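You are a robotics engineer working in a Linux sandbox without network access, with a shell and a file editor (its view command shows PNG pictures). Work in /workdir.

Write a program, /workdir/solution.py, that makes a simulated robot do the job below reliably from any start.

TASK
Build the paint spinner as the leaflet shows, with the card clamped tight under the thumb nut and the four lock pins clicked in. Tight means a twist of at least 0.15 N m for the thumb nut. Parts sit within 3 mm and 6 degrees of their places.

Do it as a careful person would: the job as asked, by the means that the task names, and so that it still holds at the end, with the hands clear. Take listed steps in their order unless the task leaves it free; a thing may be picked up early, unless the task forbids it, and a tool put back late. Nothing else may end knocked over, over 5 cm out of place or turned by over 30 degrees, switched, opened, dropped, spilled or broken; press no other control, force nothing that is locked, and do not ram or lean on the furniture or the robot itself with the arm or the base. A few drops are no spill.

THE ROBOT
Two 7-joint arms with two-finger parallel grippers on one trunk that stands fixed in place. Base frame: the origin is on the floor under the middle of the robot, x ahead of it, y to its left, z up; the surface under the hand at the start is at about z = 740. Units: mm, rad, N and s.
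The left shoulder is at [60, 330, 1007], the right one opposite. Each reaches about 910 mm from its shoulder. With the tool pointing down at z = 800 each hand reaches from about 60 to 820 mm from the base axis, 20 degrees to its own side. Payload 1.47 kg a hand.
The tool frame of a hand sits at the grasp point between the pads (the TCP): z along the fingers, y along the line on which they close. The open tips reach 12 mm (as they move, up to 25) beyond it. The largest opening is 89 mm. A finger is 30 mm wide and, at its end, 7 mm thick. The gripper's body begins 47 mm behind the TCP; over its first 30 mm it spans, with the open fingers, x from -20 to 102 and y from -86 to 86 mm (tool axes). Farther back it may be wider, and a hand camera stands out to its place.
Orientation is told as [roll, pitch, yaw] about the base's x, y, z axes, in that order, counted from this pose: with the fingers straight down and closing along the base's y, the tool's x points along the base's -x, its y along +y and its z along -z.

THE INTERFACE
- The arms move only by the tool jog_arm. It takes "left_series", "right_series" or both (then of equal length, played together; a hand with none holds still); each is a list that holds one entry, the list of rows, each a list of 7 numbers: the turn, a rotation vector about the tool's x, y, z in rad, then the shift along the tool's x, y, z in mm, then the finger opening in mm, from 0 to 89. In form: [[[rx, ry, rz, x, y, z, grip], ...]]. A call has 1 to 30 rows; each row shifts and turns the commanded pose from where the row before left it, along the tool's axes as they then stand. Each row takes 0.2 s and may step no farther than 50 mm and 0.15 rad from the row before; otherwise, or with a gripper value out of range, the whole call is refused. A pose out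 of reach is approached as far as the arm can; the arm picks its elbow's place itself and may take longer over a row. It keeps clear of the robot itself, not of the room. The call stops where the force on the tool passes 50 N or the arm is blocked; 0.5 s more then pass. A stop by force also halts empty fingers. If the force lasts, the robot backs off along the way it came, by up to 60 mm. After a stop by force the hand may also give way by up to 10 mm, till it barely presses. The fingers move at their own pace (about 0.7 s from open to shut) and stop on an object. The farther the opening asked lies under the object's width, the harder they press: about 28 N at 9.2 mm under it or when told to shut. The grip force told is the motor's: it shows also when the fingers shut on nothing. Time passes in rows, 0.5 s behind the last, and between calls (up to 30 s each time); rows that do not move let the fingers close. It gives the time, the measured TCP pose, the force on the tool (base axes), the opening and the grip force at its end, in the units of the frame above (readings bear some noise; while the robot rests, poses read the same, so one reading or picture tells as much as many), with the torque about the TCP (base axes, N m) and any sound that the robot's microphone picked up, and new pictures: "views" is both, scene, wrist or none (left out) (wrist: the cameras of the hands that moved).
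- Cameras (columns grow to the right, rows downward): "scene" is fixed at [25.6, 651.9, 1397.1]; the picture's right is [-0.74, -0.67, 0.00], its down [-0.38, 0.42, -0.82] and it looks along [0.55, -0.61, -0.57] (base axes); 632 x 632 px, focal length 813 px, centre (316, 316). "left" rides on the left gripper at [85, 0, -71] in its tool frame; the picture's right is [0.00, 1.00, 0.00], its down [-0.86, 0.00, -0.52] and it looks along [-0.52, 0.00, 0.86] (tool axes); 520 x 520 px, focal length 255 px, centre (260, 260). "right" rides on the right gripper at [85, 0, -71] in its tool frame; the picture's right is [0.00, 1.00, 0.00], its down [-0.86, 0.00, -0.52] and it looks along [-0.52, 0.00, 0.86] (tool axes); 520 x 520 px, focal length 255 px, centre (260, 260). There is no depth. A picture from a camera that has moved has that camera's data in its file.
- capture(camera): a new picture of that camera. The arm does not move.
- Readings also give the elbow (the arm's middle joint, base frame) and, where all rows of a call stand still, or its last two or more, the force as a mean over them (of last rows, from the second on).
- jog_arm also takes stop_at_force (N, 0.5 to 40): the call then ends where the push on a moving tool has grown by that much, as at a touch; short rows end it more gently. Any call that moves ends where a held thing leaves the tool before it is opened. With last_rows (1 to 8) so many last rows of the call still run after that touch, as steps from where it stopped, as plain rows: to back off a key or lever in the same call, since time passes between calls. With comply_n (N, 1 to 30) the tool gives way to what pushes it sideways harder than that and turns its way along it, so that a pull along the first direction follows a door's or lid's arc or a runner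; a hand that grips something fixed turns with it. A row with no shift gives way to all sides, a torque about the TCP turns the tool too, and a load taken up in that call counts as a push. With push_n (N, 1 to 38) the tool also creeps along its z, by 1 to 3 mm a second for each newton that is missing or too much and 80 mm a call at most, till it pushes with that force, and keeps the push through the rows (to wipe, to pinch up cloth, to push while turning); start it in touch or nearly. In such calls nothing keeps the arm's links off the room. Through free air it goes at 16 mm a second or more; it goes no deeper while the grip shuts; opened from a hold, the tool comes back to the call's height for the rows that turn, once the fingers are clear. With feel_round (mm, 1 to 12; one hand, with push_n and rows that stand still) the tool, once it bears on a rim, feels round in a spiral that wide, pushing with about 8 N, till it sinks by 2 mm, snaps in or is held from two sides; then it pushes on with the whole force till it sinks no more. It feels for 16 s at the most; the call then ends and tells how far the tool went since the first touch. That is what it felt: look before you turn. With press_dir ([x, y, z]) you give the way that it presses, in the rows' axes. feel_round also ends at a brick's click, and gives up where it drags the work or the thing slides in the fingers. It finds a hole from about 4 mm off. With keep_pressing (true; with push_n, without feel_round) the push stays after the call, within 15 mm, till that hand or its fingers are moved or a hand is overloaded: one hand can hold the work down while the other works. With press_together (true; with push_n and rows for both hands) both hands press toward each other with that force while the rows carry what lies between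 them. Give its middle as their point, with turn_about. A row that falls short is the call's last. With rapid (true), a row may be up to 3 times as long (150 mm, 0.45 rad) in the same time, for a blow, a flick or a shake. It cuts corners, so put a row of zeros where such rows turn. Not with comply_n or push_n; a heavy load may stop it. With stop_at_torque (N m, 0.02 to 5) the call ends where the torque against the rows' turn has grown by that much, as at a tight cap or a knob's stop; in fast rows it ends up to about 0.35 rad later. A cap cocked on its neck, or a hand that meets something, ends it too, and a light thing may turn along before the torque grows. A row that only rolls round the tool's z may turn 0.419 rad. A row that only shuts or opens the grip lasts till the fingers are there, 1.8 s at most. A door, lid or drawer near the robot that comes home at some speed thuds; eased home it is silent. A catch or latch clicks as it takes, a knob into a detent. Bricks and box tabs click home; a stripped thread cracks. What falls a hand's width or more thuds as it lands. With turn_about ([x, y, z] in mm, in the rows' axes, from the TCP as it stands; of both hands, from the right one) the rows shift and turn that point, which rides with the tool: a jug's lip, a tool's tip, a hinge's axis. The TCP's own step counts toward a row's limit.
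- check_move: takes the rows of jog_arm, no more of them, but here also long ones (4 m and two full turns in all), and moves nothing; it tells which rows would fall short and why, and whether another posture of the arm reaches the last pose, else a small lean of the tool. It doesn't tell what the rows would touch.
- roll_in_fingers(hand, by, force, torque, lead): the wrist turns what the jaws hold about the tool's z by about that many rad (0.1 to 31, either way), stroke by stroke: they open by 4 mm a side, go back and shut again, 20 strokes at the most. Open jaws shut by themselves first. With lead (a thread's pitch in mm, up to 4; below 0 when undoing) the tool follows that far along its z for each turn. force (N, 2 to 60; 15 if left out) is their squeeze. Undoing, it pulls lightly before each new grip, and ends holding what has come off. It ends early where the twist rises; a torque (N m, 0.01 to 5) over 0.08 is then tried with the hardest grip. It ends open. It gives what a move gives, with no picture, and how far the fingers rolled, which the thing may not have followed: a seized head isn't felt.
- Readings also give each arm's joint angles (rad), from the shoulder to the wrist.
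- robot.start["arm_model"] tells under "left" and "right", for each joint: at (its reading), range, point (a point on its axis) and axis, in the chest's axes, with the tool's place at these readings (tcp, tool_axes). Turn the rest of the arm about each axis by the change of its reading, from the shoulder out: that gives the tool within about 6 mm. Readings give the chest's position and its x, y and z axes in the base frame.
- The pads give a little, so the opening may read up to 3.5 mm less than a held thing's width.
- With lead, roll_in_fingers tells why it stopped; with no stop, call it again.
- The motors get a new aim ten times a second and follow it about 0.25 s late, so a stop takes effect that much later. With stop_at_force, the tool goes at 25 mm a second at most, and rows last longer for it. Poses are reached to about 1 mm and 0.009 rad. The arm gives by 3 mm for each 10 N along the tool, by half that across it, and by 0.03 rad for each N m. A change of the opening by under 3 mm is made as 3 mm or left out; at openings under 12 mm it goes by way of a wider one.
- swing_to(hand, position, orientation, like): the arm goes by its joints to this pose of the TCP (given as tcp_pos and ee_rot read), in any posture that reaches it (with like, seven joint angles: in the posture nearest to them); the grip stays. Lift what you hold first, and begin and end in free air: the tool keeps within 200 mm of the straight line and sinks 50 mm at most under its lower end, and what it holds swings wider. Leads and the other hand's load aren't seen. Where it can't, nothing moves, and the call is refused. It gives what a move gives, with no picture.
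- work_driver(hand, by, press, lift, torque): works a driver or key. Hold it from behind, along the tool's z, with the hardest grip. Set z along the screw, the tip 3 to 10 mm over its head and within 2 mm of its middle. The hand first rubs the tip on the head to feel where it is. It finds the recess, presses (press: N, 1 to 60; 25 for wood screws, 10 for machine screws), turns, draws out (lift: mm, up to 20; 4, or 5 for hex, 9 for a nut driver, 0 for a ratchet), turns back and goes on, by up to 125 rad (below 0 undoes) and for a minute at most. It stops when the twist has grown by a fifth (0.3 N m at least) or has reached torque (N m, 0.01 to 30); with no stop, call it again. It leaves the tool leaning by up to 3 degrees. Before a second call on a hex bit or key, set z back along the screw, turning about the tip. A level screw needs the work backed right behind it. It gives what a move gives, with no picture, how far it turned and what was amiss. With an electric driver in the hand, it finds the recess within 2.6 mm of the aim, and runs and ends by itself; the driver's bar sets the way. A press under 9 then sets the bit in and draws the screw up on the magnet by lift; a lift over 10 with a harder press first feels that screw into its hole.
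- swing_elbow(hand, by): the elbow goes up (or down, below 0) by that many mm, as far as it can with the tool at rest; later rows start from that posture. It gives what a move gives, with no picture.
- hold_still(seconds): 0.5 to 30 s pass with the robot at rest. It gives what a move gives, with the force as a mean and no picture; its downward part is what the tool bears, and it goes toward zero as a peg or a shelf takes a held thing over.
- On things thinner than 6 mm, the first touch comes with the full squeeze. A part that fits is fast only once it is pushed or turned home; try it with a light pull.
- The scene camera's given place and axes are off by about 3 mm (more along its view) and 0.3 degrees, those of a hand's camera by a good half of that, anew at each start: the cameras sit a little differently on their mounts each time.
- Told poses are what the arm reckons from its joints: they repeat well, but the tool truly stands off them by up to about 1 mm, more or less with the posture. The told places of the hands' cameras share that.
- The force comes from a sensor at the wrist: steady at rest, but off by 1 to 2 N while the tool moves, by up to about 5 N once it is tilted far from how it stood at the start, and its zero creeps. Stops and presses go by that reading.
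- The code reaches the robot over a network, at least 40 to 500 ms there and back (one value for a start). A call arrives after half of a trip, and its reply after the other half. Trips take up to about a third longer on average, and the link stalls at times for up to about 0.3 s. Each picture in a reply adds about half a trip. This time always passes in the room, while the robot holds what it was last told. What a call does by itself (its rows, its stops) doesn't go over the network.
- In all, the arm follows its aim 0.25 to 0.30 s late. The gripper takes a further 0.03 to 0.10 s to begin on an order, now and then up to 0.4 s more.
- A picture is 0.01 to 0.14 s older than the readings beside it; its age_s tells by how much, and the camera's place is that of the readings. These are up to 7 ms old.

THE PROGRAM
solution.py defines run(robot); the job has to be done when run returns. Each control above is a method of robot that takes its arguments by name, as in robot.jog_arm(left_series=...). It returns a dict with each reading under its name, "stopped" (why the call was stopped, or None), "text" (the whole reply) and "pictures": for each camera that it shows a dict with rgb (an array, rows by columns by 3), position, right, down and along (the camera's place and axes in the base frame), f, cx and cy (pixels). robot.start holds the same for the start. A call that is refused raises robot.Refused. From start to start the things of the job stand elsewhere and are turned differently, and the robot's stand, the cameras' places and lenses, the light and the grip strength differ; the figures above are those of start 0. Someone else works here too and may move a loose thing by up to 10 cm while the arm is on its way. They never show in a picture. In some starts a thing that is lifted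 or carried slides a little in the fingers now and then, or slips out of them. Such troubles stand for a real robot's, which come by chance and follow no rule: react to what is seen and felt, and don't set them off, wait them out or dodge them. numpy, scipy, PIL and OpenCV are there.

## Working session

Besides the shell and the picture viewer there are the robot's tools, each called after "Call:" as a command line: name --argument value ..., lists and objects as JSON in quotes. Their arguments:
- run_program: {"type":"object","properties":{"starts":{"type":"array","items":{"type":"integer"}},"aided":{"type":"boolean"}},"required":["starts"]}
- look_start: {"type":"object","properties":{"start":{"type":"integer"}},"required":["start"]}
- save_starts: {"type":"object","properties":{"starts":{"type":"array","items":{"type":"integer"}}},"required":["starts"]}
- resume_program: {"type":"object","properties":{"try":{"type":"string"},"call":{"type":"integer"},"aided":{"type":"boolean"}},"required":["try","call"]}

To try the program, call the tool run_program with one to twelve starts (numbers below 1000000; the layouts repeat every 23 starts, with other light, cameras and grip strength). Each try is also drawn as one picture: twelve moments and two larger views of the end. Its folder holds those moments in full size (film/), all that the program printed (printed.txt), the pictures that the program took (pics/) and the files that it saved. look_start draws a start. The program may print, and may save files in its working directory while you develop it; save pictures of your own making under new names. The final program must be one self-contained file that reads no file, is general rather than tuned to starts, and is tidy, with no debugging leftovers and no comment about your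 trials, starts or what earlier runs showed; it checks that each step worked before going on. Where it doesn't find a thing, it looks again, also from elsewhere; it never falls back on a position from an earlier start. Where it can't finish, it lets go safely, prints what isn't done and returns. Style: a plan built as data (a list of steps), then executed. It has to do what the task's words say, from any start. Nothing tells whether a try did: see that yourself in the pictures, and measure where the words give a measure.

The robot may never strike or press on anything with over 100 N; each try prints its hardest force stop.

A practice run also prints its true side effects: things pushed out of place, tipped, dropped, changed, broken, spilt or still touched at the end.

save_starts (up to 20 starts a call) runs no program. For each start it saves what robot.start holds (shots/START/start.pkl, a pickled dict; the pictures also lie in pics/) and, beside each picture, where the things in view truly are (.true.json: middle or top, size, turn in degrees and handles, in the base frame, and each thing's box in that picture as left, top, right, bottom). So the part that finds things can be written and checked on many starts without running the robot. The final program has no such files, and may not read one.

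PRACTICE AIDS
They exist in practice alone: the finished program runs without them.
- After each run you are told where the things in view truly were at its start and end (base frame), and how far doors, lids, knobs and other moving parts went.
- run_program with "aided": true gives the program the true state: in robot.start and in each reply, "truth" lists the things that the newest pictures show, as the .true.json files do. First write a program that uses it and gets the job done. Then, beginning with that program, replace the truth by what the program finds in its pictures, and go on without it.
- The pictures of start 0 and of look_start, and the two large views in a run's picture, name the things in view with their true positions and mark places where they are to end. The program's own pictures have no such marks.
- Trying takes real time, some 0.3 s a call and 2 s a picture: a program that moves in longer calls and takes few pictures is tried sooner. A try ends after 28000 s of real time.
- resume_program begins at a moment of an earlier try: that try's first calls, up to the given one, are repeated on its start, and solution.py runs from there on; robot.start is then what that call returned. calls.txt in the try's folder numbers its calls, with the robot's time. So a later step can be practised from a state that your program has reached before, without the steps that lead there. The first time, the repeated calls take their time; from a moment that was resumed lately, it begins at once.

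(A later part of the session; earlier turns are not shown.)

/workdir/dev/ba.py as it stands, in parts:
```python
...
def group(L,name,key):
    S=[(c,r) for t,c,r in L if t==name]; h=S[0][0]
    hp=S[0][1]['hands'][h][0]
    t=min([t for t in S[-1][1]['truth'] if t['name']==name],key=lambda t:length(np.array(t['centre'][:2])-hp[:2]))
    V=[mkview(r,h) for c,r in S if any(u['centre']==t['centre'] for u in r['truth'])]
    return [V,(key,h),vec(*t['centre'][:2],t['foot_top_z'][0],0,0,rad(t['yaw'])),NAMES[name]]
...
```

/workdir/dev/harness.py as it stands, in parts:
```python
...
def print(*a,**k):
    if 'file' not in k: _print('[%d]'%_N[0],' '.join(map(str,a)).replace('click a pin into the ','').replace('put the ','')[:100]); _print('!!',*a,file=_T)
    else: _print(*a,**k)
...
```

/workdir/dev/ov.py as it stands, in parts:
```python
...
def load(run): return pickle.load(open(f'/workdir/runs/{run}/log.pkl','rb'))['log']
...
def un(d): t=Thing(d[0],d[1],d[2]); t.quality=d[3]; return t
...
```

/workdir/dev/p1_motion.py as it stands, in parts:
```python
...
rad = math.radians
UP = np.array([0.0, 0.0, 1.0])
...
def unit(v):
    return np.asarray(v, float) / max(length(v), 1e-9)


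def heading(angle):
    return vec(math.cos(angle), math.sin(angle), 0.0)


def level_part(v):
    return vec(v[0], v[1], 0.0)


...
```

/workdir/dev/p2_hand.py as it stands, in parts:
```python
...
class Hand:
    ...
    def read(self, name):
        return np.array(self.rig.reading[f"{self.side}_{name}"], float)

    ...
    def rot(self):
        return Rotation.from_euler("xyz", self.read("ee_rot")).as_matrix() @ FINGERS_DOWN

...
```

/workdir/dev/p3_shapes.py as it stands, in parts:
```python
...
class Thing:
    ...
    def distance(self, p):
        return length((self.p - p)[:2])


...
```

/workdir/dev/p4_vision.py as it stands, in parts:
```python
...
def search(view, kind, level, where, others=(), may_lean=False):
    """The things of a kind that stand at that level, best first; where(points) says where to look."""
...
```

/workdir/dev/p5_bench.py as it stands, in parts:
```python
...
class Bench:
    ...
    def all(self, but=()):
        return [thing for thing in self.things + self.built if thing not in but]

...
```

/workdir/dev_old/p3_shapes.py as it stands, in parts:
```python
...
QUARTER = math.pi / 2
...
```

```bash
cd /workdir; cat > dev/t_slips3.py <<'EOF'
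import glob,re,sys,pickle,numpy as np
def P(l):
    m=re.search(r' p\[([^\]]*)\]',l); return np.array(m.group(1).split(),float) if m else None
NAME={'pin':'lock pin','nut':'thumb nut','bearing':'thrust bearing','tub':'drip tub','collar':'splash collar','platter':'spinner platter','base':'spinner base'}
for f in sorted(glob.glob('runs/0*/trace.txt')):
    run=f.split('/')[1]
    L=open(f).read().split('\n')
    if not L or not L[0].startswith('== STEP 0'): continue
    if not any(l.startswith('!!') and ('left the tool' in l or 'slipped' in l) for l in L): continue
    try: D=pickle.load(open(f'runs/{run}/log.pkl','rb'))
    except Exception: continue
    log=D['log']; site=None
    for i,l in enumerate(L):
        if l.startswith('   site ['): site=np.array(re.search(r'\[([^\]]*)\]',l).group(1).split(),float)
        m=re.search(r'fit note_load (\w+)',l)
        if m:
            kind=m.group(1); j=i
            while not re.match(r' +\d+ \d+s',L[j]): j-=1
            p0=P(L[j]); t0=float(L[j].split()[1][:-1])
        if l.startswith('!!') and ('left the tool' in l or 'slipped' in l) and site is not None and kind in NAME:
            j=i
            while not re.match(r' +\d+ \d+s',L[j]): j-=1
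            p=P(L[j]); t=float(L[j].split()[1][:-1]); call=int(L[j].split()[0]); by=L[j].split()[3]
            before=[e for e in log if e['call']<=call and e.get('truth')]; after=[e for e in log if e['call']>call and e.get('truth')]
            if not before or not after: continue
            B=[np.array(x['centre']) for e in before[-12:] for x in e['truth'] if x['name']==NAME[kind]]
            A=[np.array(x['centre']) for e in after[:1] for x in e['truth'] if x['name']==NAME[kind]]
            new=[a for a in A if all(np.linalg.norm(a-b)>3 for b in B)]
            st=list(D['states'].values())[-1] if isinstance(D['states'],dict) else D['states'][-1]
            edge=st['low'][0]
            print(f'{run:12s} {kind:8s} {by:26s} d{np.linalg.norm((p-p0)[:2]):4.0f} h{p[2]-740:4.0f} t{t-t0:3.0f} edge{p[0]-edge:4.0f} r{np.linalg.norm((p-site)[:2]):4.0f} ->',[(np.round(a[:2]-p[:2]).astype(int).tolist(),int(a[2]),int(np.linalg.norm((a-site)[:2]))) for a in new])
EOF
python3 dev/t_slips3.py
```

```text
033_start10  platter  seat>take>shift            d   0 h  66 t  4 edge 101 r 388 -> [([3, -3], 757, 383)]
033_start10  platter  seat>travel>follow         d   0 h  68 t  4 edge 103 r 384 -> []
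033_start14  collar   seat>travel>follow         d   0 h 159 t  4 edge 166 r 506 -> []
033_start14  pin      pass_pin>travel>follow     d  17 h 177 t  6 edge  61 r 151 -> [([27, 73], 747, 156)]
033_start15  tub      seat>travel>follow         d 152 h 121 t  5 edge 285 r 135 -> [([38, 18], 755, 173)]
033_start15  platter  seat>travel>follow         d  24 h 105 t  4 edge 121 r 157 -> [([-13, 12], 758, 174)]
033_start15  pin      pass_pin>travel>follow     d 200 h 142 t  8 edge 165 r 152 -> [([-66, 22], 751, 166)]
033_start9   pin      pass_pin>travel>follow     d 106 h 114 t  5 edge 158 r 125 -> [([13, 36], 747, 151)]
036_start22  base     set_down>travel>follow     d  13 h 108 t  5 edge 268 r  58 -> [([20, 2], 768, 78)]
038_start31  bearing  seat>travel>follow         d 113 h  79 t  4 edge 203 r 271 -> [([10, 65], 745, 336)]
038_start32  base     set_down>travel>follow     d  83 h  81 t  4 edge 220 r   1 -> [([48, -21], 768, 52)]
038_start32  bearing  seat>travel>follow         d 163 h  95 t  5 edge 190 r 143 -> [([-9, 57], 752, 200)]
038_start32  platter  set_down>travel>follow     d 179 h  75 t  6 edge 132 r 303 -> [([-3, -26], 757, 279)]
038_start40  pin      pass_pin>travel>follow     d  22 h  88 t  4 edge 251 r 209 -> [([-46, -38], 747, 200)]
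043_start24  bearing  seat>travel>follow         d   0 h  50 t  4 edge 104 r 373 -> []
043_start26  base     set_down>travel>follow     d 141 h  79 t  6 edge 230 r   0 -> [([1, 2], 770, 2)]
047_start24  pin      stand_pin>travel>follow    d 158 h 143 t  8 edge 168 r 138 -> [([-11, 42], 751, 180)]
047_start30  nut      seat>travel>follow         d  32 h  72 t  4 edge  73 r 180 -> [([-28, -19], 747, 214)]
047_start43  platter  take_for>take>shift        d   0 h  66 t  3 edge  77 r 204 -> []
047_start43  platter  seat>travel>follow         d  35 h 107 t  4 edge  99 r 169 -> []
047_start43  nut      take_for>take>shift        d   0 h  48 t  3 edge 307 r 163 -> []
047_start43  pin      pass_pin>travel>follow     d  10 h  82 t  7 edge  75 r 279 -> [([-12, 50], 747, 243)]
047_start43  pin      pass_pin>travel>follow     d  35 h 113 t  6 edge  61 r 310 -> [([5, -225], 751, 151)]
047_start44  base     set_down>travel>follow     d  10 h 107 t  4 edge 271 r  67 -> [([15, -2], 768, 82)]
047_start55  platter  take_for>take>shift        d   1 h  74 t  3 edge 116 r 156 -> []
047_start57  bearing  seat>travel>follow         d 107 h  78 t  6 edge 169 r 252 -> [([14, 53], 745, 302)]
047_start57  pin      pass_pin>travel>follow     d  52 h  84 t  6 edge 304 r 194 -> [([33, -30], 751, 188)]
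049_start62  bearing  seat>travel>follow         d 156 h  80 t  5 edge 228 r 356 -> [([-1, 68], 745, 423)]
049_start63  bearing  seat>travel>follow         d 432 h 110 t  7 edge 112 r 243 -> [([10, 67], 761, 310)]
049_start63  platter  set_aside>take>shift       d   1 h  66 t  3 edge 135 r 548 -> []
050_start16  tub      take_for>take>shift        d   1 h  61 t  3 edge 317 r 244 -> []
050_start16  tub      travel>_follow2>follow     d   1 h  61 t  3 edge 317 r 244 -> []
050_start16  pin      take_for>take>shift        d   0 h  49 t  3 edge 327 r 309 -> [([0, -14], 747, 295)]
050_start16  pin      travel>_follow2>follow     d 645 h  41 t 18 edge 259 r 341 -> [([16, 6], 747, 348)]
050_start20  bearing  take_for>take>shift        d   1 h  49 t  3 edge  60 r 159 -> [([1, -5], 745, 157)]
050_start20  pin      travel>_follow2>follow     d  22 h  75 t  5 edge 255 r 229 -> [([17, 9], 747, 240)]
050_start20  pin      travel>_follow2>follow     d 528 h  42 t 12 edge 278 r 275 -> [([-2, 46], 747, 230)]
050_start20  pin      travel>_follow2>follow     d  57 h  98 t  7 edge 140 r 296 -> [([-58, 9], 747, 307)]
051_start10  platter  travel>_follow2>follow     d 154 h  73 t  6 edge 124 r 490 -> [([40, -60], 757, 425)]
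051_start14  base     place_base>take>shift      d   1 h  75 t  3 edge 278 r 121 -> []
051_start14  tub      travel>_follow2>follow     d 149 h  91 t  6 edge 287 r 230 -> [([35, -9], 755, 235)]
051_start14  platter  travel>_follow2>follow     d  33 h 108 t  5 edge 138 r 128 -> [([-32, 73], 765, 205)]
051_start14  pin      travel>_follow2>follow     d   0 h  55 t  4 edge 281 r 305 -> [([-7, -34], 747, 270)]
051_start14  pin      travel>_follow2>follow     d  34 h  79 t  6 edge 234 r 256 -> [([73, -56], 747, 219)]
051_start16  tub      travel>_follow2>follow     d  44 h  82 t  5 edge 312 r 135 -> []
051_start16  pin      travel>_follow2>follow     d  38 h  90 t  7 edge 167 r 187 -> [([93, 91], 747, 80)]
051_start16  pin      travel>_follow2>follow     d  33 h  76 t  5 edge 252 r 331 -> [([-10, -67], 747, 264)]
051_start20  pin      travel>_follow2>follow     d  22 h  68 t  4 edge 255 r 247 -> [([16, 9], 747, 241)]
051_start22  pin      travel>_follow2>follow     d  89 h 142 t  9 edge 259 r 109 -> [([-47, -52], 751, 151)]
051_start4   base     travel>_follow2>follow     d  64 h  83 t  5 edge 208 r   3 -> [([-1, 2], 768, 4)]
051_start4   pin      travel>_follow2>follow     d  63 h  97 t  7 edge 207 r 254 -> [([140, 27], 747, 312)]
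052_start81  nut      seat>lower_in>shift        d  11 h 101 t 18 edge 264 r  11 -> [([13, -8], 819, 25)]
052_start84  base     set_down>travel>follow     d  32 h  82 t  4 edge 303 r  88 -> []
052_start84  pin      pass_pin>travel>follow     d  46 h 106 t  8 edge 269 r 296 -> [([119, 32], 751, 311)]
052_start85  bearing  seat>travel>follow         d 480 h 123 t  8 edge 244 r  32 -> [([4, 70], 745, 102)]
053_start91  pin      pass_pin>travel>follow     d  57 h  74 t  5 edge  80 r 193 -> [([-9, -26], 751, 182)]
053_start92  pin      pass_pin>travel>follow     d  63 h 106 t  7 edge  96 r 206 -> [([-404, -90], 53, 533)]
053_start92  pin      take_for>take>shift        d   1 h  48 t  3 edge  84 r 272 -> [([-18, -19], 751, 297)]
053_start94  pin      stand_pin>travel>follow    d 410 h 141 t 15 edge 279 r  89 -> [([0, 10], 747, 82)]
053_start94  pin      pass_pin>travel>follow     d  12 h  82 t  5 edge 245 r 224 -> [([-46, 16], 747, 206)]
```

```bash
cd /workdir; grep -c "does not go in" runs/04[379]*/trace.txt runs/05[23]*/trace.txt | grep -v ":0"; awk '/STEP 10/,/^!!/' runs/053_start94/trace.txt | sed -n '/stand_pin>travel/,$p' | cut -c1-170 | sed 's/ q\[.*\]//' | head -110
```

```text
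runs/043_start26/trace.txt:2
runs/043_start34/trace.txt:1
runs/047_start43/trace.txt:1
runs/049_start67/trace.txt:1
runs/049_start72/trace.txt:1
runs/053_start89/trace.txt:1
runs/053_start90/trace.txt:2
runs/053_start94/trace.txt:3
   376 662s l stand_pin>travel>follow p[657.3  65.8 878.6] w14.0 F[-0.5  0.1  0.3] T[-0.02 -0.07  0.  ] 
   377 668s r touch_lug>travel>follow p[533.3 -61.  861.5] w22.1 F[0.5 0.5 0.3] T[-0.08  0.07  0.02] 
  look #49 call 379 right
     fit follow_spinner collar p[594.61   2.43 787.  ] moved [ 0.19 -0.06  0.  ] turned 0.1 tilt 0.0 q0.82 err [-0.4  0.4  0.4] tilt0 dyaw 0.0
   380 671s r stand_pin>touch_lug>set_grip p[533.3 -61.1 861.6] w0.0 F[0.4 0.4 0.6] T[-0.06  0.05  0.02] 
   381 672s r stand_pin>touch_lug>settle p[534.3 -62.  823.2] w0.0 F[0.5 0.5 0.5] T[-0.06  0.08  0.02] 
   382 674s r stand_pin>touch_lug>settle p[534.  -62.1 824.3] w0.0 F[0.3 0.7 0.5] T[-0.11  0.04  0.02] 
   383 675s r stand_pin>touch_lug>settle p[534.2 -62.4 824. ] w0.0 F[0.4 0.7 0.4] T[-0.09  0.05  0.02] 
   384 676s r stand_pin>touch_lug>settle p[533.8 -61.2 823. ] w0.0 F[0.6 0.5 0.6] T[-0.06  0.08  0.02] 
   386 680s r stand_pin>touch_lug>shift p[533.3 -61.4 820.7] w0.0 F[0.5 0.7 0.7] T[-0.1   0.07  0.02] stopped in row 9 (right hand):
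  look #50 call 388 left
     fit check_load pin p[651.43  59.72 851.63] moved [ 0.01 -0.01  0.44] turned 0.0 tilt 89.9 q0.92 err [0.4 0.7 0.3] tilt0 dyaw 11.8
     fit check_load pin p[651.43  59.72 851.48] moved [ 0.   -0.01  3.29] turned 0.0 tilt 89.9 q0.92 err [0.4 0.7 0.1] tilt0 dyaw 11.8
     fit check_load pin p[651.43  59.72 845.19] moved [0. 0. 0.] turned 0.0 tilt 89.9 q0.00 err [ 0.4  0.7 -6.2] tilt0 dyaw 11.8
     fit check_load pin p[651.43  59.71 842.19] moved [0. 0. 0.] turned 0.0 tilt 89.9 q0.00 err [ 0.4  0.7 -9.2] tilt0 dyaw 11.8
     fit follow_spinner collar p[596.43   2.4  787.  ] moved [ 1.83 -0.03  0.  ] turned 0.1 tilt 0.0 q0.76 err [1.4 0.4 0.4] tilt0 dyaw 0.2
   389 683s l _run_module_as_main>lock>stand_pin p[659.1  65.9 844.4] w14.0 F[-0.8  0.1  0.7] T[-0.02 -0.12  0.  ] 
  look #51 call 391 left
     fit check_load pin p[653.42  60.43 817.21] moved [-0.01  0.01  0.52] turned 0.0 tilt 89.9 q0.88 err [ 1.4  0.4 -0.1] tilt0 dyaw 11.9
     fit check_load pin p[653.42  60.43 816.99] moved [-0.02  0.02  3.3 ] turned 0.0 tilt 89.9 q0.92 err [ 1.4  0.4 -0.4] tilt0 dyaw 11.9
     fit check_load pin p[653.44  60.41 810.69] moved [0. 0. 0.] turned 0.0 tilt 89.9 q0.00 err [ 1.4  0.4 -6.7] tilt0 dyaw 11.9
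     fit check_load pin p[653.44  60.4  807.69] moved [0. 0. 0.] turned 0.0 tilt 89.9 q0.00 err [ 1.4  0.4 -9.7] tilt0 dyaw 11.9
     fit follow_spinner collar p[597.15   2.53 787.  ] moved [0.72 0.13 0.  ] turned 0.1 tilt 0.0 q0.84 err [2.2 0.5 0.4] tilt0 dyaw 0.3
     fit mismatch tub p[596.67   0.95 762.  ] moved [-0.48 -1.58  0.  ] turned 0.0 tilt 0.0 q0.40 err [1.7 1.  0. ] tilt0 dyaw 0.3
   392 686s l lock>stand_pin>settle p[659.6  65.1 835.7] w14.0 F[-0.2  0.   0.3] T[ 0.   -0.03  0.  ] 
   394 689s l stand_pin>bear_down>move_together p[659.6  65.  835.1] w14.0 F[ 0.  -0.1  0.3] T[0.02 0.01 0.  ] 
   394 689s r stand_pin>bear_down>move_together p[533.4 -61.3 820.7] w0.0 F[0.4 0.3 2.7] T[-0.05  0.09  0.02] 
   395 691s l stand_pin>bear_down>move_together p[659.3  64.8 833.2] w14.0 F[-0.2 -0.5  0.3] T[ 0.04 -0.04  0.  ] 
   395 691s r stand_pin>bear_down>move_together p[533.4 -61.2 820.6] w0.0 F[0.6 0.4 2.9] T[-0.05  0.08  0.03] 
   396 693s l stand_pin>bear_down>move_together p[659.3  64.8 832.7] w14.0 F[-0.3 -0.3  1.5] T[ 0.05 -0.04  0.  ] 
   396 693s r stand_pin>bear_down>move_together p[533.4 -61.2 820.6] w0.0 F[0.8 0.5 2.9] T[-0.06  0.11  0.03] 
   397 695s l stand_pin>bear_down>move_together p[659.7  64.7 832.2] w14.0 F[-2.7  0.2  3.8] T[-0.01  0.09 -0.01] 
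   397 695s r stand_pin>bear_down>move_together p[533.4 -61.1 820.6] w0.0 F[0.  1.  4.7] T[-0.02  0.12  0.01] 
   398 697s l stand_pin>bear_down>move_together p[659.5  64.7 832.1] w14.0 F[-1.9 -0.7  6.1] T[ 0.02  0.08 -0.01] 
   398 697s r stand_pin>bear_down>move_together p[533.5 -61.1 820.6] w0.0 F[0.  1.  4.7] T[-0.01  0.09  0.01] 
   399 699s l stand_pin>bear_down>move_together p[659.3  64.8 832. ] w14.0 F[-0.4 -1.1  7.8] T[-0.05  0.02  0.  ] 
   399 699s r stand_pin>bear_down>move_together p[533.6 -61.2 820.6] w0.0 F[0.4 1.1 4.6] T[-0.02  0.11  0.06] 
   400 701s l stand_pin>bear_down>move_together p[659.6  64.9 831.7] w14.0 F[-2.2 -0.4 10.2] T[-0.06  0.07 -0.02] 
   400 701s r stand_pin>bear_down>move_together p[533.6 -61.3 820.6] w0.0 F[1.3 1.3 5.5] T[0.02 0.1  0.03] 
   401 703s l stand_pin>bear_down>move_together p[659.8  65.2 831.5] w14.0 F[-0.8 -1.4 11.7] T[-0.06 -0.06  0.  ] 
   401 703s r stand_pin>bear_down>move_together p[533.7 -61.2 820.7] w0.0 F[-0.9 -0.1  9. ] T[0.05 0.08 0.05] 
   402 705s l stand_pin>bear_down>move_together p[659.6  65.2 831.5] w14.0 F[-1.  -0.3 15.7] T[-0.09 -0.04  0.  ] 
   402 705s r stand_pin>bear_down>move_together p[533.8 -61.2 820.7] w0.0 F[-0.5  0.1  9. ] T[0.05 0.08 0.07] 
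   403 708s l stand_pin>bear_down>move_together p[659.7  65.4 831.3] w14.0 F[ 0.2 -1.2 17.3] T[-0.07 -0.04  0.01] 
   403 708s r stand_pin>bear_down>move_together p[533.8 -61.3 820.7] w0.0 F[ 0.5  0.7 10.1] T[0.03 0.07 0.08] 
   404 710s l stand_pin>ease_off>move_together p[659.5  65.5 831.7] w14.0 F[-0.1 -2.8  1.6] T[-0.02 -0.16  0.01] 
   404 710s r stand_pin>ease_off>move_together p[533.8 -61.6 820.7] w0.0 F[0.9 0.5 0.9] T[-0.08  0.08  0.02] 
   405 711s l stand_pin>slide_to>shift p[659.5  65.4 831.9] w14.0 F[-0.6 -1.6  1.3] T[ 0.03 -0.11  0.  ] 
   406 712s l stand_pin>slide_to>shift p[659.5  65.2 831.9] w14.0 F[0.  1.1 2.8] T[ 0.13 -0.1  -0.01] 
   407 713s l stand_pin>slide_to>shift p[659.3  63.8 832.1] w14.0 F[1.  2.1 1.8] T[ 0.09 -0.06 -0.02] 
   408 715s l stand_pin>bear_down>move_together p[659.2  63.7 832.1] w14.0 F[1.4 1.8 3.8] T[ 0.05 -0.11  0.  ] 
   408 715s r stand_pin>bear_down>move_together p[533.8 -61.4 820.6] w0.0 F[-0.8 -0.6  4.5] T[-0.05  0.14  0.02] 
   409 717s l stand_pin>bear_down>move_together p[659.2  64.  831.9] w14.0 F[1.3 0.9 5.9] T[ 0.07 -0.05  0.  ] 
   409 717s r stand_pin>bear_down>move_together p[534.  -61.4 820.8] w0.0 F[1.5 0.7 3.2] T[-0.04  0.08  0.  ] 
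   410 719s l stand_pin>bear_down>move_together p[659.2  64.2 831.7] w14.0 F[0.9 0.2 8.3] T[ 0.02 -0.05  0.  ] 
   410 719s r stand_pin>bear_down>move_together p[533.9 -61.5 820.8] w0.0 F[1.  0.3 5.1] T[-0.06  0.1   0.02] 
   411 721s l stand_pin>bear_down>move_together p[659.2  63.9 831.6] w14.0 F[ 1.  -0.6 10.2] T[ 0.01 -0.02  0.01] 
   411 721s r stand_pin>bear_down>move_together p[533.8 -61.2 820.8] w0.0 F[ 0.8 -0.5  8. ] T[0.02 0.06 0.01] 
   412 723s l stand_pin>bear_down>move_together p[659.2  64.3 831.7] w14.0 F[ 1.7 -1.  12.1] T[-0.02 -0.13  0.01] 
   412 723s r stand_pin>bear_down>move_together p[533.8 -61.2 820.8] w0.0 F[ 0.9 -0.2  7.9] T[-0.01  0.06  0.03] 
   413 725s l stand_pin>bear_down>move_together p[659.3  64.3 831.5] w14.0 F[-0.2  0.1 16.1] T[-0.05 -0.01 -0.01] 
   413 725s r stand_pin>bear_down>move_together p[534.  -61.3 820.9] w0.0 F[ 1.1 -0.3  7.9] T[-0.01  0.05  0.01] 
   414 727s l stand_pin>ease_off>move_together p[658.9  64.4 832.1] w14.0 F[ 0.9 -1.3  2.1] T[-0.01 -0.08  0.02] 
   414 727s r stand_pin>ease_off>move_together p[533.9 -61.5 820.9] w0.0 F[0.9 0.3 0.6] T[-0.06  0.13  0.03] 
   415 728s l stand_pin>slide_to>shift p[659.8  64.3 831.9] w14.0 F[-1.6 -0.2  1.8] T[ 0.05  0.02 -0.01] 
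   416 729s l stand_pin>slide_to>shift p[660.7  63.3 832.1] w14.0 F[-1.9  0.7  2.3] T[ 0.09  0.02 -0.02] 
   417 732s l stand_pin>bear_down>move_together p[660.7  63.3 831.9] w14.0 F[0.1 1.3 3.4] T[ 0.   -0.05 -0.01] 
   417 732s r stand_pin>bear_down>move_together p[533.7 -61.3 820.8] w0.0 F[-0.2 -0.4  4.4] T[-0.03  0.14  0.01] 
   418 734s l stand_pin>bear_down>move_together p[660.9  63.3 831.8] w14.0 F[0.6 0.8 6.2] T[ 0.   -0.14  0.  ] 
   418 734s r stand_pin>bear_down>move_together p[533.8 -61.2 820.9] w0.0 F[-0.5 -0.7  4.3] T[-0.05  0.11  0.03] 
   419 736s l stand_pin>bear_down>move_together p[660.8  63.3 831.6] w14.0 F[0.5 1.3 8.7] T[ 0.03 -0.14  0.  ] 
   419 736s r stand_pin>bear_down>move_together p[533.7 -61.3 820.8] w0.0 F[0.7 1.  4.6] T[0.01 0.08 0.02] 
   420 738s l stand_pin>bear_down>move_together p[660.6  63.6 831.5] w14.0 F[ 0.7  0.6 10.8] T[-0.02 -0.13  0.  ] 
   420 738s r stand_pin>bear_down>move_together p[533.8 -61.5 820.8] w0.0 F[0.  0.4 6.5] T[-0.01  0.08  0.04] 
   421 740s l stand_pin>bear_down>move_together p[660.8  63.5 831.3] w14.0 F[ 1.6  0.8 13. ] T[ 0.  -0.1  0. ] 
   421 740s r stand_pin>bear_down>move_together p[533.7 -61.5 820.8] w0.0 F[ 1.3 -0.1  7.6] T[-0.04  0.07  0.06] 
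   422 742s l stand_pin>bear_down>move_together p[660.8  63.5 831.2] w14.0 F[ 0.8  1.9 16.5] T[ 0.   -0.06 -0.01] 
   422 742s r stand_pin>bear_down>move_together p[533.6 -61.4 820.8] w0.0 F[ 0.4 -0.6  9.6] T[-0.04  0.07  0.02] 
   423 744s l stand_pin>ease_off>move_together p[660.1  63.9 831.4] w14.0 F[ 0.  -1.1  2.8] T[-0.08 -0.15  0.01] 
   423 744s r stand_pin>ease_off>move_together p[533.6 -62.6 820.6] w0.0 F[0.8 0.6 0.5] T[-0.09  0.09  0.01] 
   424 745s l stand_pin>slide_to>shift p[660.   64.8 831.4] w14.0 F[-0.7 -2.2  3.1] T[-0.14 -0.09  0.01] 
   425 746s l stand_pin>slide_to>shift p[659.3  65.6 831.6] w14.0 F[-0.5 -2.7  2.4] T[-0.12 -0.07  0.01] 
   426 747s l stand_pin>slide_to>shift p[659.6  65.5 831.6] w14.0 F[-3.5 -2.1  2.8] T[-0.13  0.04 -0.01] 
   427 748s l stand_pin>slide_to>shift p[659.7  65.5 831.6] w14.0 F[-3.2 -2.3  1.7] T[-0.13  0.01 -0.01] 
   428 750s l stand_pin>bear_down>move_together p[660.5  64.7 831.8] w14.0 F[-4.3 -1.1  4.2] T[-0.12  0.05 -0.03] 
   428 750s r stand_pin>bear_down>move_together p[533.  -61.7 820.6] w0.0 F[-0.5 -0.7  4. ] T[-0.06  0.07  0.01] 
   429 752s l stand_pin>bear_down>move_together p[660.3  64.5 831.8] w14.0 F[-3.5 -2.3  6. ] T[-0.14  0.02 -0.02] 
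   429 752s r stand_pin>bear_down>move_together p[533.  -61.5 820.6] w0.0 F[-0.3 -0.4  3.9] T[-0.03  0.09  0.01] 
   430 754s l stand_pin>bear_down>move_together p[660.4  64.9 831.6] w14.0 F[-2.9 -2.1  8.1] T[-0.12 -0.01 -0.02] 
   430 754s r stand_pin>bear_down>move_together p[533.3 -61.5 820.7] w0.0 F[-1.8 -1.2  6.3] T[-0.04  0.09  0.01] 
   431 756s l stand_pin>bear_down>move_together p[660.1  65.1 831.6] w14.0 F[ 0.7 -3.1  8.9] T[-0.14 -0.12  0.02] 
   431 756s r stand_pin>bear_down>move_together p[533.3 -61.3 820.7] w0.0 F[-1.8 -1.4  6.5] T[-0.02  0.11  0.06] 
   432 758s l stand_pin>bear_down>move_together p[660.4  65.  831.5] w14.0 F[-0.6 -2.7 11.4] T[-0.09 -0.02  0.  ] 
   432 758s r stand_pin>bear_down>move_together p[533.3 -61.3 820.7] w0.0 F[-2.3 -2.1  8.1] T[0.02 0.15 0.07] 
   433 761s l stand_pin>bear_down>move_together p[660.3  65.7 831.2] w14.0 F[-1.6 -1.5 14.9] T[-0.14 -0.05  0.  ] 
   433 761s r stand_pin>bear_down>move_together p[533.4 -61.5 820.7] w0.0 F[0.  0.4 6.8] T[-0.01  0.09  0.07] 
   434 763s l stand_pin>bear_down>move_together p[660.2  65.6 831.2] w14.0 F[-1.3 -1.  17. ] T[-0.15 -0.07 -0.01] 
   434 763s r stand_pin>bear_down>move_together p[533.3 -61.5 820.6] w0.0 F[0.7 0.5 9. ] T[0.   0.13 0.03] 
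   435 765s l stand_pin>ease_off>move_together p[659.4  66.1 831.7] w14.0 F[ 0.7 -1.9  2. ] T[-0.08 -0.18  0.01] 
   435 765s r stand_pin>ease_off>move_together p[533.1 -62.5 820.5] w0.0 F[0.9 0.2 2.8] T[-0.04  0.1   0.04] 
   436 766s l stand_pin>slide_to>shift p[659.2  66.1 831.7] w14.0 F[ 1.5 -1.   2.6] T[-0.03 -0.19  0.01] 
   437 767s l stand_pin>slide_to>shift p[657.9  66.3 832.1] w14.0 F[ 3.2 -0.3  0.8] T[ 0.01 -0.28  0.01] 
   438 768s l stand_pin>slide_to>shift p[657.8  66.3 832.2] w14.0 F[2.7 0.2 1.7] T[ 0.03 -0.23  0.  ] 
   439 769s l stand_pin>slide_to>shift p[657.9  66.2 832.1] w14.0 F[1.7 1.4 2.3] T[ 0.05 -0.19 -0.01] 
   440 771s l stand_pin>bear_down>move_together p[658.1  66.2 831.8] w14.0 F[0.1 1.9 5.2] T[ 0.08 -0.15 -0.02] 
   440 771s r stand_pin>bear_down>move_together p[533.3 -62.9 820.6] w0.0 F[ 0.9 -0.9  3.2] T[-0.06  0.1   0.  ] 
   441 773s l stand_pin>bear_down>move_together p[658.2  66.2 831.7] w14.0 F[1.8 1.2 7.2] T[ 0.04 -0.14 -0.01] 
   441 773s r stand_pin>bear_down>move_together p[533.2 -62.4 820.6] w0.0 F[ 0.1 -2.3  5.3] T[-0.09  0.08  0.  ] 
   442 775s l stand_pin>bear_down>move_together p[658.3  66.3 831.8] w14.0 F[2.1 2.  9.2] T[ 0.04 -0.15 -0.01] 
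   442 775s r stand_pin>bear_down>move_together p[533.2 -62.4 820.5] w0.0 F[-0.6 -1.9  6.7] T[-0.08  0.11  0.03] 
```

```bash
cd /workdir; cat > dev/t_stand.py <<'EOF'
import re,sys,numpy as np
for run in sys.argv[1:]:
    L=open(f'/workdir/runs/{run}/trace.txt').read().split('\n'); print('#',run)
    on=False; prev=[]
    for i,l in enumerate(L):
        if l.startswith('== STEP 1') and 'pin' in l: print(l); side='l' if 'left' in l else 'r'; on=True
        if not on: continue
        if l.startswith('!!'): print(l[:100])
        m=re.match(r' +(\d+) \d+s (\w) (\S+) p\[([^\]]*)\] w(\S+) F\[([^\]]*)\]',l)
        if m and m.group(2)==side:
            if 'stand_pin>ease_off' in m.group(3): print('     probe',prev.group(1),prev.group(4),'F',prev.group(6))
            prev=m
        if 'fit mismatch' in l:
            for j in (i-5,i-1,i): print('  ',L[j].strip()[4:120])
EOF
python3 dev/t_stand.py 053_start94 053_start90 053_start89
```

```text
# 053_start94
== STEP 10 click a pin into the far left lug (call 346)
   check_load pin p[653.42  60.43 817.21] moved [-0.01  0.01  0.52] turned 0.0 tilt 89.9 q0.88 err [ 1.4  0.4 -0.1] til
   follow_spinner collar p[597.15   2.53 787.  ] moved [0.72 0.13 0.  ] turned 0.1 tilt 0.0 q0.84 err [2.2 0.5 0.4] til
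   mismatch tub p[596.67   0.95 762.  ] moved [-0.48 -1.58  0.  ] turned 0.0 tilt 0.0 q0.40 err [1.7 1.  0. ] tilt0 dya
     probe 403 659.7  65.4 831.3 F  0.2 -1.2 17.3
     probe 413 659.3  64.3 831.5 F -0.2  0.1 16.1
     probe 422 660.8  63.5 831.2 F  0.8  1.9 16.5
     probe 434 660.2  65.6 831.2 F -1.3 -1.  17. 
     probe 445 658.5  66.4 831.4 F  2.4  2.9 17.4
     probe 455 658.8  64.1 831.4 F  2.4  4.5 16.1
!! click a pin into the far left lug: the pin does not go in
   check_load pin p[653.43  60.12 817.88] moved [ 0.01 -0.01  0.99] turned 0.0 tilt 90.0 q0.92 err [1.4 1.1 0.5] tilt3 
   follow_spinner collar p[596.51   1.82 787.  ] moved [-0.08 -0.21  0.  ] turned 0.0 tilt 0.0 q0.82 err [1.5 0.8 0.4] 
   mismatch tub p[596.     0.41 762.  ] moved [-0.5  -1.41  0.  ] turned 0.1 tilt 0.0 q0.41 err [2.  0.4 0. ] tilt0 dya
     probe 484 658.7  64.6 831.2 F -2.   1.1 16.2
     probe 495 658.6  64.  831.1 F  0.6  1.5 17.6
     probe 506 660.3  62.9 831.  F  0.2  2.  18.8
     probe 517 659.3  65.3 831.  F -2.1 -0.7 16. 
     probe 528 657.9  65.6 831.3 F  2.2  2.9 16.4
     probe 537 658.   64.  831.4 F  1.9  4.7 17. 
!! click a pin into the far left lug: the pin does not go in
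   check_load pin p[652.26  58.17 817.51] moved [-0.02  0.02  1.23] turned 0.0 tilt 89.8 q0.88 err [1.3 0.2 1.2] tilt1 
   follow_spinner collar p[595.83   1.12 787.  ] moved [-0.    0.08  0.  ] turned 0.1 tilt 0.0 q0.82 err [1.8 1.1 0.4] 
   mismatch tub p[595.38  -0.52 762.  ] moved [-0.44 -1.64  0.  ] turned 0.1 tilt 0.0 q0.41 err [1.4 0.5 0. ] tilt0 dya
     probe 566 658.3  64.3 830.8 F -0.3  0.  16.1
     probe 577 658.3  63.3 831.  F  0.4  2.1 16.6
     probe 586 660.1  62.4 831.2 F  0.   2.6 16.1
     probe 597 659.1  64.4 830.8 F  0.2 -1.3 17.1
     probe 610 656.9  64.6 831.  F  0.8  1.2 20.5
     probe 622 656.9  62.8 831.2 F  2.3  2.4 16.5
!! click a pin into the far left lug: the pin does not go in
   check_load pin p[652.36  59.19 817.5 ] moved [-0.    0.    1.11] turned 0.0 tilt 89.9 q0.88 err [0.4 0.2 0.1] tilt2 
   follow_spinner collar p[595.69   1.66 787.  ] moved [-0.09  0.14  0.  ] turned 0.0 tilt 0.0 q0.81 err [1.7 0.7 0.4] 
   mismatch tub p[595.2    0.35 762.  ] moved [-0.48 -1.31  0.  ] turned 0.1 tilt 0.0 q0.38 err [1.2 0.3 0. ] tilt0 dya
     probe 652 657.7  64.3 828.5 F -1.7 -0.4 17.3
     probe 661 657.9  63.9 826.  F -0.9  0.2 16.7
== STEP 11 click a pin into the far right lug (call 681)
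!! click a pin into the far right lug: the right hand was stopped: stopped in row 18 (right hand): t
   check_load pin p[650.55 -57.12 816.59] moved [ 0.  -0.   0.3] turned 0.0 tilt 90.1 q0.96 err [-0.5 -0.1  1.2] tilt1 
   follow_spinner collar p[593.31   0.07 787.  ] moved [ 0.1  -0.08  0.  ] turned 0.0 tilt 0.0 q0.75 err [-0.7  0.1  0.
   mismatch tub p[593.28   0.47 762.  ] moved [-0.03  0.4   0.  ] turned 0.1 tilt 0.0 q0.41 err [-0.7  0.5  0. ] tilt0 
     probe 781 656.4 -62.9 823.8 F  2.5  0.7 11.5
== STEP 12 click a pin into the near left lug (call 799)
!! click a pin into the near left lug: the right hand was stopped: stopped in row 8 (right hand): th
   check_load pin p[537.11  58.68 816.06] moved [ 0.01  0.01 -0.18] turned 0.0 tilt 89.8 q1.00 err [0.1 1.7 0.7] tilt0 
   follow_spinner collar p[594.02   1.37 787.  ] moved [-0.44  0.24  0.  ] turned 0.1 tilt 0.0 q0.74 err [0.  2.4 0.4] 
   mismatch tub p[593.86   0.94 762.  ] moved [-0.15 -0.42  0.  ] turned 0.2 tilt 0.0 q0.58 err [-0.1  1.9  0. ] tilt0 
     probe 871 533.2  64.6 828.1 F  0.2 -1.2 20.5
== STEP 13 click a pin into the near right lug (call 891)
!! click a pin into the near right lug: no hand can get at a pin
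!! click a pin into the near right lug: no hand can get at a pin
!! click a pin into the near right lug: no hand can get at a pin
!! click a pin into the near right lug: no hand can get at a pin
!! click a pin into the near right lug: no hand can get at a pin
!! click a pin into the near right lug: no hand can get at a pin
!! click a pin into the near right lug: no hand can get at a pin
!! click a pin into the near right lug: no hand can get at a pin
!! Not done: click a pin into the near right lug; take the hands away
# 053_start90
== STEP 10 click a pin into the far left lug (call 335)
   check_load pin p[608.78  58.65 816.29] moved [ 0.02 -0.02  0.19] turned 0.0 tilt 90.0 q1.00 err [0.8 1.7 0.9] tilt1 
   follow_spinner collar p[551.32   1.21 787.  ] moved [ 0.18 -0.12  0.  ] turned 0.3 tilt 0.0 q0.83 err [1.3 1.2 0.4] 
   mismatch tub p[550.93   2.22 762.  ] moved [-0.39  1.01  0.  ] turned 0.1 tilt 0.0 q0.46 err [0.9 1.2 0. ] tilt0 dya
     probe 391 614.   64.4 832.4 F -0.7  0.7 19. 
     probe 399 613.5  65.1 832.3 F -1.1 -0.6 18. 
     probe 408 614.8  64.2 832.2 F -1.3  1.  17.7
     probe 418 614.3  65.8 832.3 F -3.1 -2.4 17.2
     probe 429 612.8  66.3 832.4 F  0.3  0.7 17.5
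     probe 439 613.3  63.4 832.2 F  1.5  1.  16.3
!! click a pin into the far left lug: the pin does not go in
   check_load pin p[607.99  57.87 816.94] moved [ 0.02 -0.02  0.15] turned 0.0 tilt 89.8 q0.96 err [-0.   0.9  0.6] til
   follow_spinner collar p[551.13   0.37 787.  ] moved [ 0.13 -0.53  0.  ] turned 0.1 tilt 0.0 q0.80 err [1.1 1.4 0.4] 
   mismatch tub p[550.67   1.27 762.  ] moved [-0.46  0.9   0.  ] turned 0.0 tilt 0.0 q0.44 err [0.7 0.3 0. ] tilt0 dya
     probe 470 613.5  64.4 832.3 F -0.2  0.4 17. 
     probe 478 613.2  64.6 832.2 F -1.1 -0.1 18.1
     probe 486 614.2  63.2 832.  F -0.9  1.2 18. 
     probe 502 614.   65.5 824.1 F  0.7 -1.6 15.7
== STEP 11 click a pin into the far right lug (call 519)
   check_load pin p[610.12 -55.69 816.44] moved [0.01 0.01 0.11] turned 0.0 tilt 90.1 q0.88 err [ 1.1 -0.7  2.1] tilt0 
   follow_spinner collar p[552.03   0.46 787.  ] moved [0.47 0.37 0.  ] turned 0.1 tilt 0.0 q0.76 err [0.  0.5 0.4] til
   mismatch tub p[551.25   2.02 762.  ] moved [-0.78  1.56  0.  ] turned 0.5 tilt 0.0 q0.33 err [0.2 1.  0. ] tilt0 dya
     probe 576 615.4 -60.8 833.5 F -0.2 -0.7 16.4
     probe 588 614.4 -60.4 833.6 F  1.3 -3.1 17.5
     probe 598 613.6 -61.3 833.4 F  1.4 -0.9 17.1
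     probe 610 615.7 -60.5 833.5 F -0.1  1.7 16.1
     probe 622 616.3 -59.  833.7 F  2.2 -1.6 18.5
     probe 631 612.1 -57.7 835.1 F -2.8  1.1 16.2
!! click a pin into the far right lug: the pin does not go in
   check_load pin p[610.37 -54.62 816.85] moved [0.02 0.02 0.63] turned 0.0 tilt 89.8 q0.92 err [ 0.4 -0.6  1.5] tilt0 
   follow_spinner collar p[551.52   0.66 787.  ] moved [ 0.36 -0.09  0.  ] turned 0.0 tilt 0.0 q0.78 err [0.5 0.7 0.4] 
   mismatch tub p[550.67   2.01 762.  ] moved [-0.85  1.35  0.  ] turned 0.4 tilt 0.0 q0.38 err [0.7 1.  0. ] tilt0 dya
     probe 658 616.1 -59.4 833.2 F  0.   0.1 16.2
     probe 670 615.3 -59.1 833.3 F  0.6 -3.5 16.6
     probe 680 614.2 -60.  833.1 F  2.2 -1.2 15.8
     probe 693 616.2 -59.7 829.5 F  0.3 -0.3 17.4
     probe 708 616.9 -57.9 828.9 F  1. -4. 20.
== STEP 12 click a pin into the near left lug (call 733)
   check_load pin p[490.84  56.86 817.47] moved [0.03 0.02 0.9 ] turned 0.0 tilt 90.1 q0.88 err [-0.2  0.9  1.1] tilt1 
   follow_spinner collar p[550.47   2.36 787.  ] moved [-0.23  0.21  0.  ] turned 0.1 tilt 0.0 q0.74 err [-0.5  0.4  0.
   mismatch tub p[550.04   2.45 762.  ] moved [-0.44  0.09  0.  ] turned 0.0 tilt 0.0 q0.62 err [-1.   0.5  0. ] tilt0 
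     probe 792 487.4  63.6 823.  F -1.3  0.1 13.8
== STEP 13 click a pin into the near right lug (call 806)
   check_load pin p[497.14 -57.26 816.65] moved [ 0.04 -0.02  0.05] turned 0.0 tilt 90.2 q0.96 err [0.1 0.7 1.3] tilt0 
   follow_spinner collar p[552.04   2.38 787.  ] moved [0.31 0.17 0.  ] turned 0.5 tilt 0.0 q0.70 err [1.  0.4 0.4] til
   mismatch tub p[550.6    3.21 762.  ] moved [-1.43  0.83  0.  ] turned 0.2 tilt 0.0 q0.52 err [-0.4  1.2  0. ] tilt0 
     probe 882 493.  -65.  825.3 F 0.9 0.2 9.6
!! The paint spinner is built.
# 053_start89
== STEP 10 click a pin into the far left lug (call 344)
   check_load pin p[703.67  58.31 816.69] moved [ 0.   -0.    0.18] turned 0.0 tilt 90.3 q1.00 err [0.7 0.3 1.3] tilt1 
   follow_spinner collar p[646.86   1.41 787.  ] moved [0.09 0.33 0.  ] turned 0.1 tilt 0.0 q0.79 err [0.9 0.4 0.4] til
   mismatch tub p[645.61   0.36 762.  ] moved [-1.26 -1.05  0.  ] turned 0.1 tilt 0.0 q0.34 err [0.6 0.4 0. ] tilt0 dya
     probe 402 708.9  63.4 831.9 F -0.4 -0.1 15.8
     probe 413 708.8  62.8 832.  F  2.2  3.1 16.5
     probe 422 709.4  62.  831.8 F  0.7  2.5 18.4
     probe 434 709.2  63.8 831.7 F -0.5 -0.9 15.9
     probe 443 707.5  64.5 831.7 F  1.2  3.  16.8
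     probe 454 706.6  61.4 832.1 F  0.3  2.4 17.3
!! click a pin into the far left lug: the pin does not go in
   check_load pin p[703.08  58.48 816.69] moved [ 0.   -0.    0.29] turned 0.0 tilt 90.0 q0.84 err [0.1 0.5 0.3] tilt7 
   follow_spinner collar p[646.58   0.98 787.  ] moved [0.33 0.29 0.  ] turned 0.1 tilt 0.0 q0.79 err [0.6 1.  0.4] til
   mismatch tub p[645.38  -0.07 762.  ] moved [-1.2  -1.05  0.  ] turned 0.2 tilt 0.0 q0.40 err [0.4 0.9 0. ] tilt0 dya
     probe 485 706.4  63.7 822.6 F  1.  -0.6 13.6
== STEP 11 click a pin into the far right lug (call 501)
   check_load pin p[703.24 -57.34 817.02] moved [0.02 0.02 0.18] turned 0.0 tilt 90.1 q0.79 err [-0.8 -0.3 -0.3] tilt1 
   follow_spinner collar p[645.47  -1.22 787.  ] moved [ 0.56 -0.11  0.  ] turned 0.1 tilt 0.0 q0.66 err [ 0.5 -1.2  0.
   mismatch tub p[645.31  -1.1  762.  ] moved [-0.16  0.13  0.  ] turned 0.1 tilt 0.0 q0.43 err [ 0.3 -1.1  0. ] tilt0 
     probe 567 708.5 -62.4 822.3 F  0.7  1.5 15. 
== STEP 12 click a pin into the near left lug (call 583)
   check_load pin p[586.72  56.49 816.57] moved [ 0.   -0.    0.13] turned 0.0 tilt 90.0 q1.00 err [-1.3  2.5  2.2] til
   follow_spinner collar p[644.83  -0.09 787.  ] moved [-0.19  0.33  0.  ] turned 0.2 tilt 0.0 q0.67 err [-1.2  0.9  0.
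   mismatch tub p[644.17  -0.71 762.  ] moved [-0.67 -0.63  0.  ] turned 0.4 tilt 0.0 q0.61 err [-1.8  0.3  0. ] tilt0 
     probe 638 583.2  61.9 825.5 F  1.   0.6 17.5
== STEP 13 click a pin into the near right lug (call 654)
   check_load pin p[588.24 -60.23 817.15] moved [ 0.03 -0.02  0.49] turned 0.0 tilt 89.9 q1.00 err [-0.8 -0.2 -0.2] til
   follow_spinner collar p[644.    -1.43 787.  ] moved [-0.13 -0.11  0.  ] turned 0.0 tilt 0.0 q0.74 err [-2.  -0.4  0.
   mismatch tub p[643.63  -1.06 762.  ] moved [-0.37  0.37  0.  ] turned 0.0 tilt 0.0 q0.62 err [-1.4 -0.1  0. ] tilt0 
     probe 738 584.4 -65.7 824.6 F  1.3  2.5 12.8
!! The paint spinner is built.
```

```bash
cd /workdir; grep -n "lug\|LUG\|HOLE\|PIN_" dev/p3_shapes.py; cat > dev/t_stand2.py <<'EOF'
import re,sys,glob,pickle,numpy as np
sys.path.insert(0,'/workdir/dev')
from ov import *
rows=[]
for f in sorted(glob.glob('/workdir/runs/04[379]_*/trace.txt')+glob.glob('/workdir/runs/05[23]_*/trace.txt')):
    run=f.split('/')[-2]; L=open(f).read().split('\n'); log={e['call']:e for e in load(run)}
    on=False; cur=None
    for i,l in enumerate(L):
        if l.startswith('== STEP 1') and 'pin' in l: step=int(l.split()[2]); side='l' if 'left' in l else 'r'; on=True; att=0
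        if not on: continue
        m=re.match(r' +look #\d+ call (\d+)',l)
        if m: call=int(m.group(1))
        if 'fit mismatch' in l:
            e=log[call]; F={by:un(t) for t,g,h,by in e['fits'][::-1]}
            pin=max([un(t) for t,g,h,by in e['fits'] if by=='check_load'],key=lambda t:t.quality)
            col,tub=F['follow_spinner'],F['mismatch']
            a=[col.yaw+k*QUARTER+rad(45) for k in range(4)]
            holes=[col.p+80.9*heading(x) for x in a]; hole=min(holes,key=lambda h:pin.distance(h))
            aside=level_part(tub.p+tub.rot@col.rot.T@(hole-col.p)-hole)*(tub.quality>.25)
            rad_=unit(level_part(hole-col.p)); fr=np.array([rad_,np.cross(UP,rad_)])
            cur=dict(off=pin.p-e['hand'][0],hole=hole,aside=aside,fr=fr,k=0); seq=[]; att+=1
        m=re.match(r' +(\d+) \d+s (\w) (\S+) p\[([^\]]*)\] w(\S+) F\[([^\]]*)\]',l)
        if m and m.group(2)==side and cur:
            p=np.array(m.group(4).split(),float); Fz=np.array(m.group(6).split(),float)
            if 'stand_pin>bear_down' in m.group(3): seq.append((p,Fz))
            if 'stand_pin>ease_off' in m.group(3) and seq:
                touch=next((p for p,F in seq if F[2]>2.5),seq[-1][0]); 
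                d=cur['fr']@(touch+cur['off']-cur['hole'])
                rows.append((run,step,att,cur['k'],*d,*(cur['fr']@cur['aside']),(touch+cur['off'])[2]-796.5,(seq[-1][0]+cur['off'])[2]-796.5,seq[-1][1][2]))
                cur['k']+=1; seq=[]
pickle.dump(rows,open('/workdir/tmp/stand.pkl','wb'))
R=np.array([r[1:] for r in rows]); print(len(R))
print('height of pin head above lug at first touch: hist'); print(np.histogram(R[:,7],np.arange(0,12.1,.5))[0])
print('at end'); print(np.histogram(R[:,8],np.arange(0,12.1,.5))[0])
EOF
python3 dev/t_stand2.py
```

```text
35:def lugs(z0, z1):
38:    lug = ring(outer, circle(3.25, 12, HOLE_RADIUS), z0, z1)
39:    return [solid @ spin(rad(angle)).T for angle in (45, 135, 225, 315) for solid in lug]
106:HOLE_RADIUS = 80.9
107:PIN_HEAD, PIN_SHANK = 11.3, 10.0
108:PIN = [prism(circle(6.55, 16), -PIN_HEAD, 0),
109:       np.vstack([prism(circle(2.45, 12), 0, 8.6), prism(circle(1.8, 12), 8.6, PIN_SHANK)])]
119:    "tub": Shape("teal", ring(circle(66.05, 48), circle(63, 48), 0, 30) + lugs(24, 30) +
121:    "collar": Shape("yellow", ring(circle(66.2, 48), circle(62.8, 48), 5.5, 38.7) + lugs(5.5, 9.3) +
137:    "standing pin": Shape("blue", [solid + PIN_HEAD * UP for solid in PIN]),Traceback (most recent call last):
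  File "/workdir/dev/t_stand2.py", line 15, in <module>
    pin=max([un(t) for t,g,h,by in e['fits'] if by=='check_load'],key=lambda t:t.quality)
ValueError: max() iterable argument is empty
```

```bash
cd /workdir; sed -i "s/pin=max(\[un(t) for t,g,h,by in e\['fits'\] if by=='check_load'\],key=lambda t:t.quality)/pin=max([un(t) for t,g,h,by in e['fits'] if t[0]=='pin'],key=lambda t:t.quality)/" dev/t_stand2.py; python3 dev/t_stand2.py; sed -n 30,40p dev/p3_shapes.py; sed -n 104,179p dev/p3_shapes.py
```

```text
291
height of pin head above lug at first touch: hist
[ 0  0  0  0  0  0  0  0  4  0  0  5 10  6  5 15 42 58 75 35 19 15  0  2]
at end
[22 15 21  9  4  7  8 16 25 21 13 13 14  1  0  9 32 22  2  6  8  0  0  1]
def square(half, count):
    points = circle(1.0, count)
    return half * points / np.abs(points).max(axis=1, keepdims=True)


def lugs(z0, z1):
    half = np.array([[90.9, 0], [90.9, 4.9], [85.4, 11], [81, 11], [64, 11], [64, 4.9]], float)
    outer = np.vstack([half, [[64, 0]], half[:0:-1] * (1, -1)])
    lug = ring(outer, circle(3.25, 12, HOLE_RADIUS), z0, z1)
    return [solid @ spin(rad(angle)).T for angle in (45, 135, 225, 315) for solid in lug]



HOLE_RADIUS = 80.9
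PIN_HEAD, PIN_SHANK = 11.3, 10.0
PIN = [prism(circle(6.55, 16), -PIN_HEAD, 0),
       np.vstack([prism(circle(2.45, 12), 0, 8.6), prism(circle(1.8, 12), 8.6, PIN_SHANK)])]
SPINDLE = prism(circle(4, 12), 34, 56)
BEARING = [prism(circle(12, 24), 0, 10)]
BEARING_TOP = ring(circle(11.7, 24), circle(4.3, 24), 9.5, 10)
BEARING_UPPER_RIM = ring(circle(12, 24), circle(11.5, 24), 0, 10)[10:16]
NUT = [prism(circle(15.4, 24), 0.5, 14.5)]
SHAPES = {
    "leaflet": Shape("pale", [np.vstack([box(-96, -94, -210, 210, 0, 1),
                                         box(38, 40, -210, 210, 264, 265)])], 2 * math.pi,
                     [box(-97 + 9.6 * i, 97, -210, 210, 0, 19 * (i + 1)) for i in range(14)]),
    "tub": Shape("teal", ring(circle(66.05, 48), circle(63, 48), 0, 30) + lugs(24, 30) +
                 ring(circle(65, 24), square(19, 24), 0, 4.5), QUARTER),
    "collar": Shape("yellow", ring(circle(66.2, 48), circle(62.8, 48), 5.5, 38.7) + lugs(5.5, 9.3) +
                    ring(circle(63, 48), circle(59.6, 48), 0, 7), QUARTER),
    "card": Shape("white", ring(circle(51.5), circle(6.3), 0, 1.2)),
    "base": Shape("pale", [np.vstack([prism(circle(59.6), 13, 13.2), prism(circle(50.3), 14, 22)]),
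                           prism(circle(18, 12), 22, 34)],
                  bulk=[np.vstack([prism(circle(60), 0, 13.2), prism(circle(50.3), 14, 22)]),
                        box(-18, 18, -18, 18, 22, 34), SPINDLE]),
    "platter": Shape("black", [prism(circle(49.6), 14.6, 16.6)],
                     bulk=[prism(circle(10, 12), 0, 15), prism(circle(49.6), 14.6, 16.6),
                           prism(circle(6, 12), 16, 34)]),
    "pin holder": Shape("wood", [box(-72.3, 72.3, -19.5, 19.5, 0, 16)], math.pi),
    "platter rest": Shape("wood", [prism(circle(34.6), 0, 8.2), prism(circle(3, 8), 8, 18)]),
    "card rest": Shape("wood", [prism(circle(39), 0, 18)]),
    "nut": Shape("red", NUT, rough=0.8),
    "nut on edge": Shape("red", on_edge(NUT, 15.7, 15), math.pi, rough=0.8),
    "pin": Shape("blue", [solid @ turn(vec(0, QUARTER, 0)).T for solid in PIN], 2 * math.pi),
    "standing pin": Shape("blue", [solid + PIN_HEAD * UP for solid in PIN]),
    "bearing": Shape("pale", BEARING_TOP, bulk=BEARING),
    "bearing on edge": Shape("grey", on_edge(BEARING_UPPER_RIM, 12, 10), math.pi, on_edge(BEARING, 12, 10)),
    "bearing from close by": Shape("grey", BEARING_TOP),
    "boss": Shape("grey", [np.vstack([box(-18, 18, -18, 18, 32, 32), box(-16, 16, -16, 16, 34, 34)])],
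                  QUARTER),
}


class Thing:
    """A shape at a pose; p is the middle of its foot, or of a pin's shoulder."""

    def __init__(self, kind, p, rot=None, shape=None):
        self.kind, self.shape = kind, shape or SHAPES[kind]
        self.p = np.array(p, float)
        self.rot = np.eye(3) if rot is None else rot
        self.quality = 0.0

    @property
    def yaw(self):
        return azimuth_of(self.rot[:, 0])

    @property
    def tilt(self):
        return math.acos(min(1.0, self.rot[2, 2]))

    def at(self, p, rot=None):
        return Thing(self.kind, p, self.rot if rot is None else rot, self.shape)

    def whole(self):
        return Thing(self.kind, self.p, self.rot, self.shape.whole)

    def corners(self):
        return self.shape.corners @ self.rot.T + self.p

    def distance(self, p):
        return length((self.p - p)[:2])


def gripper_at(p, rot, opening, own=False):
    """A gripper as a thing that hides others; its own camera sees only the fingers."""
    boxes = gripper_boxes(opening)[:10 if own else None]
    return Thing("gripper", p, rot, Shape("dark", [box(*ranges) for ranges in boxes]))
```

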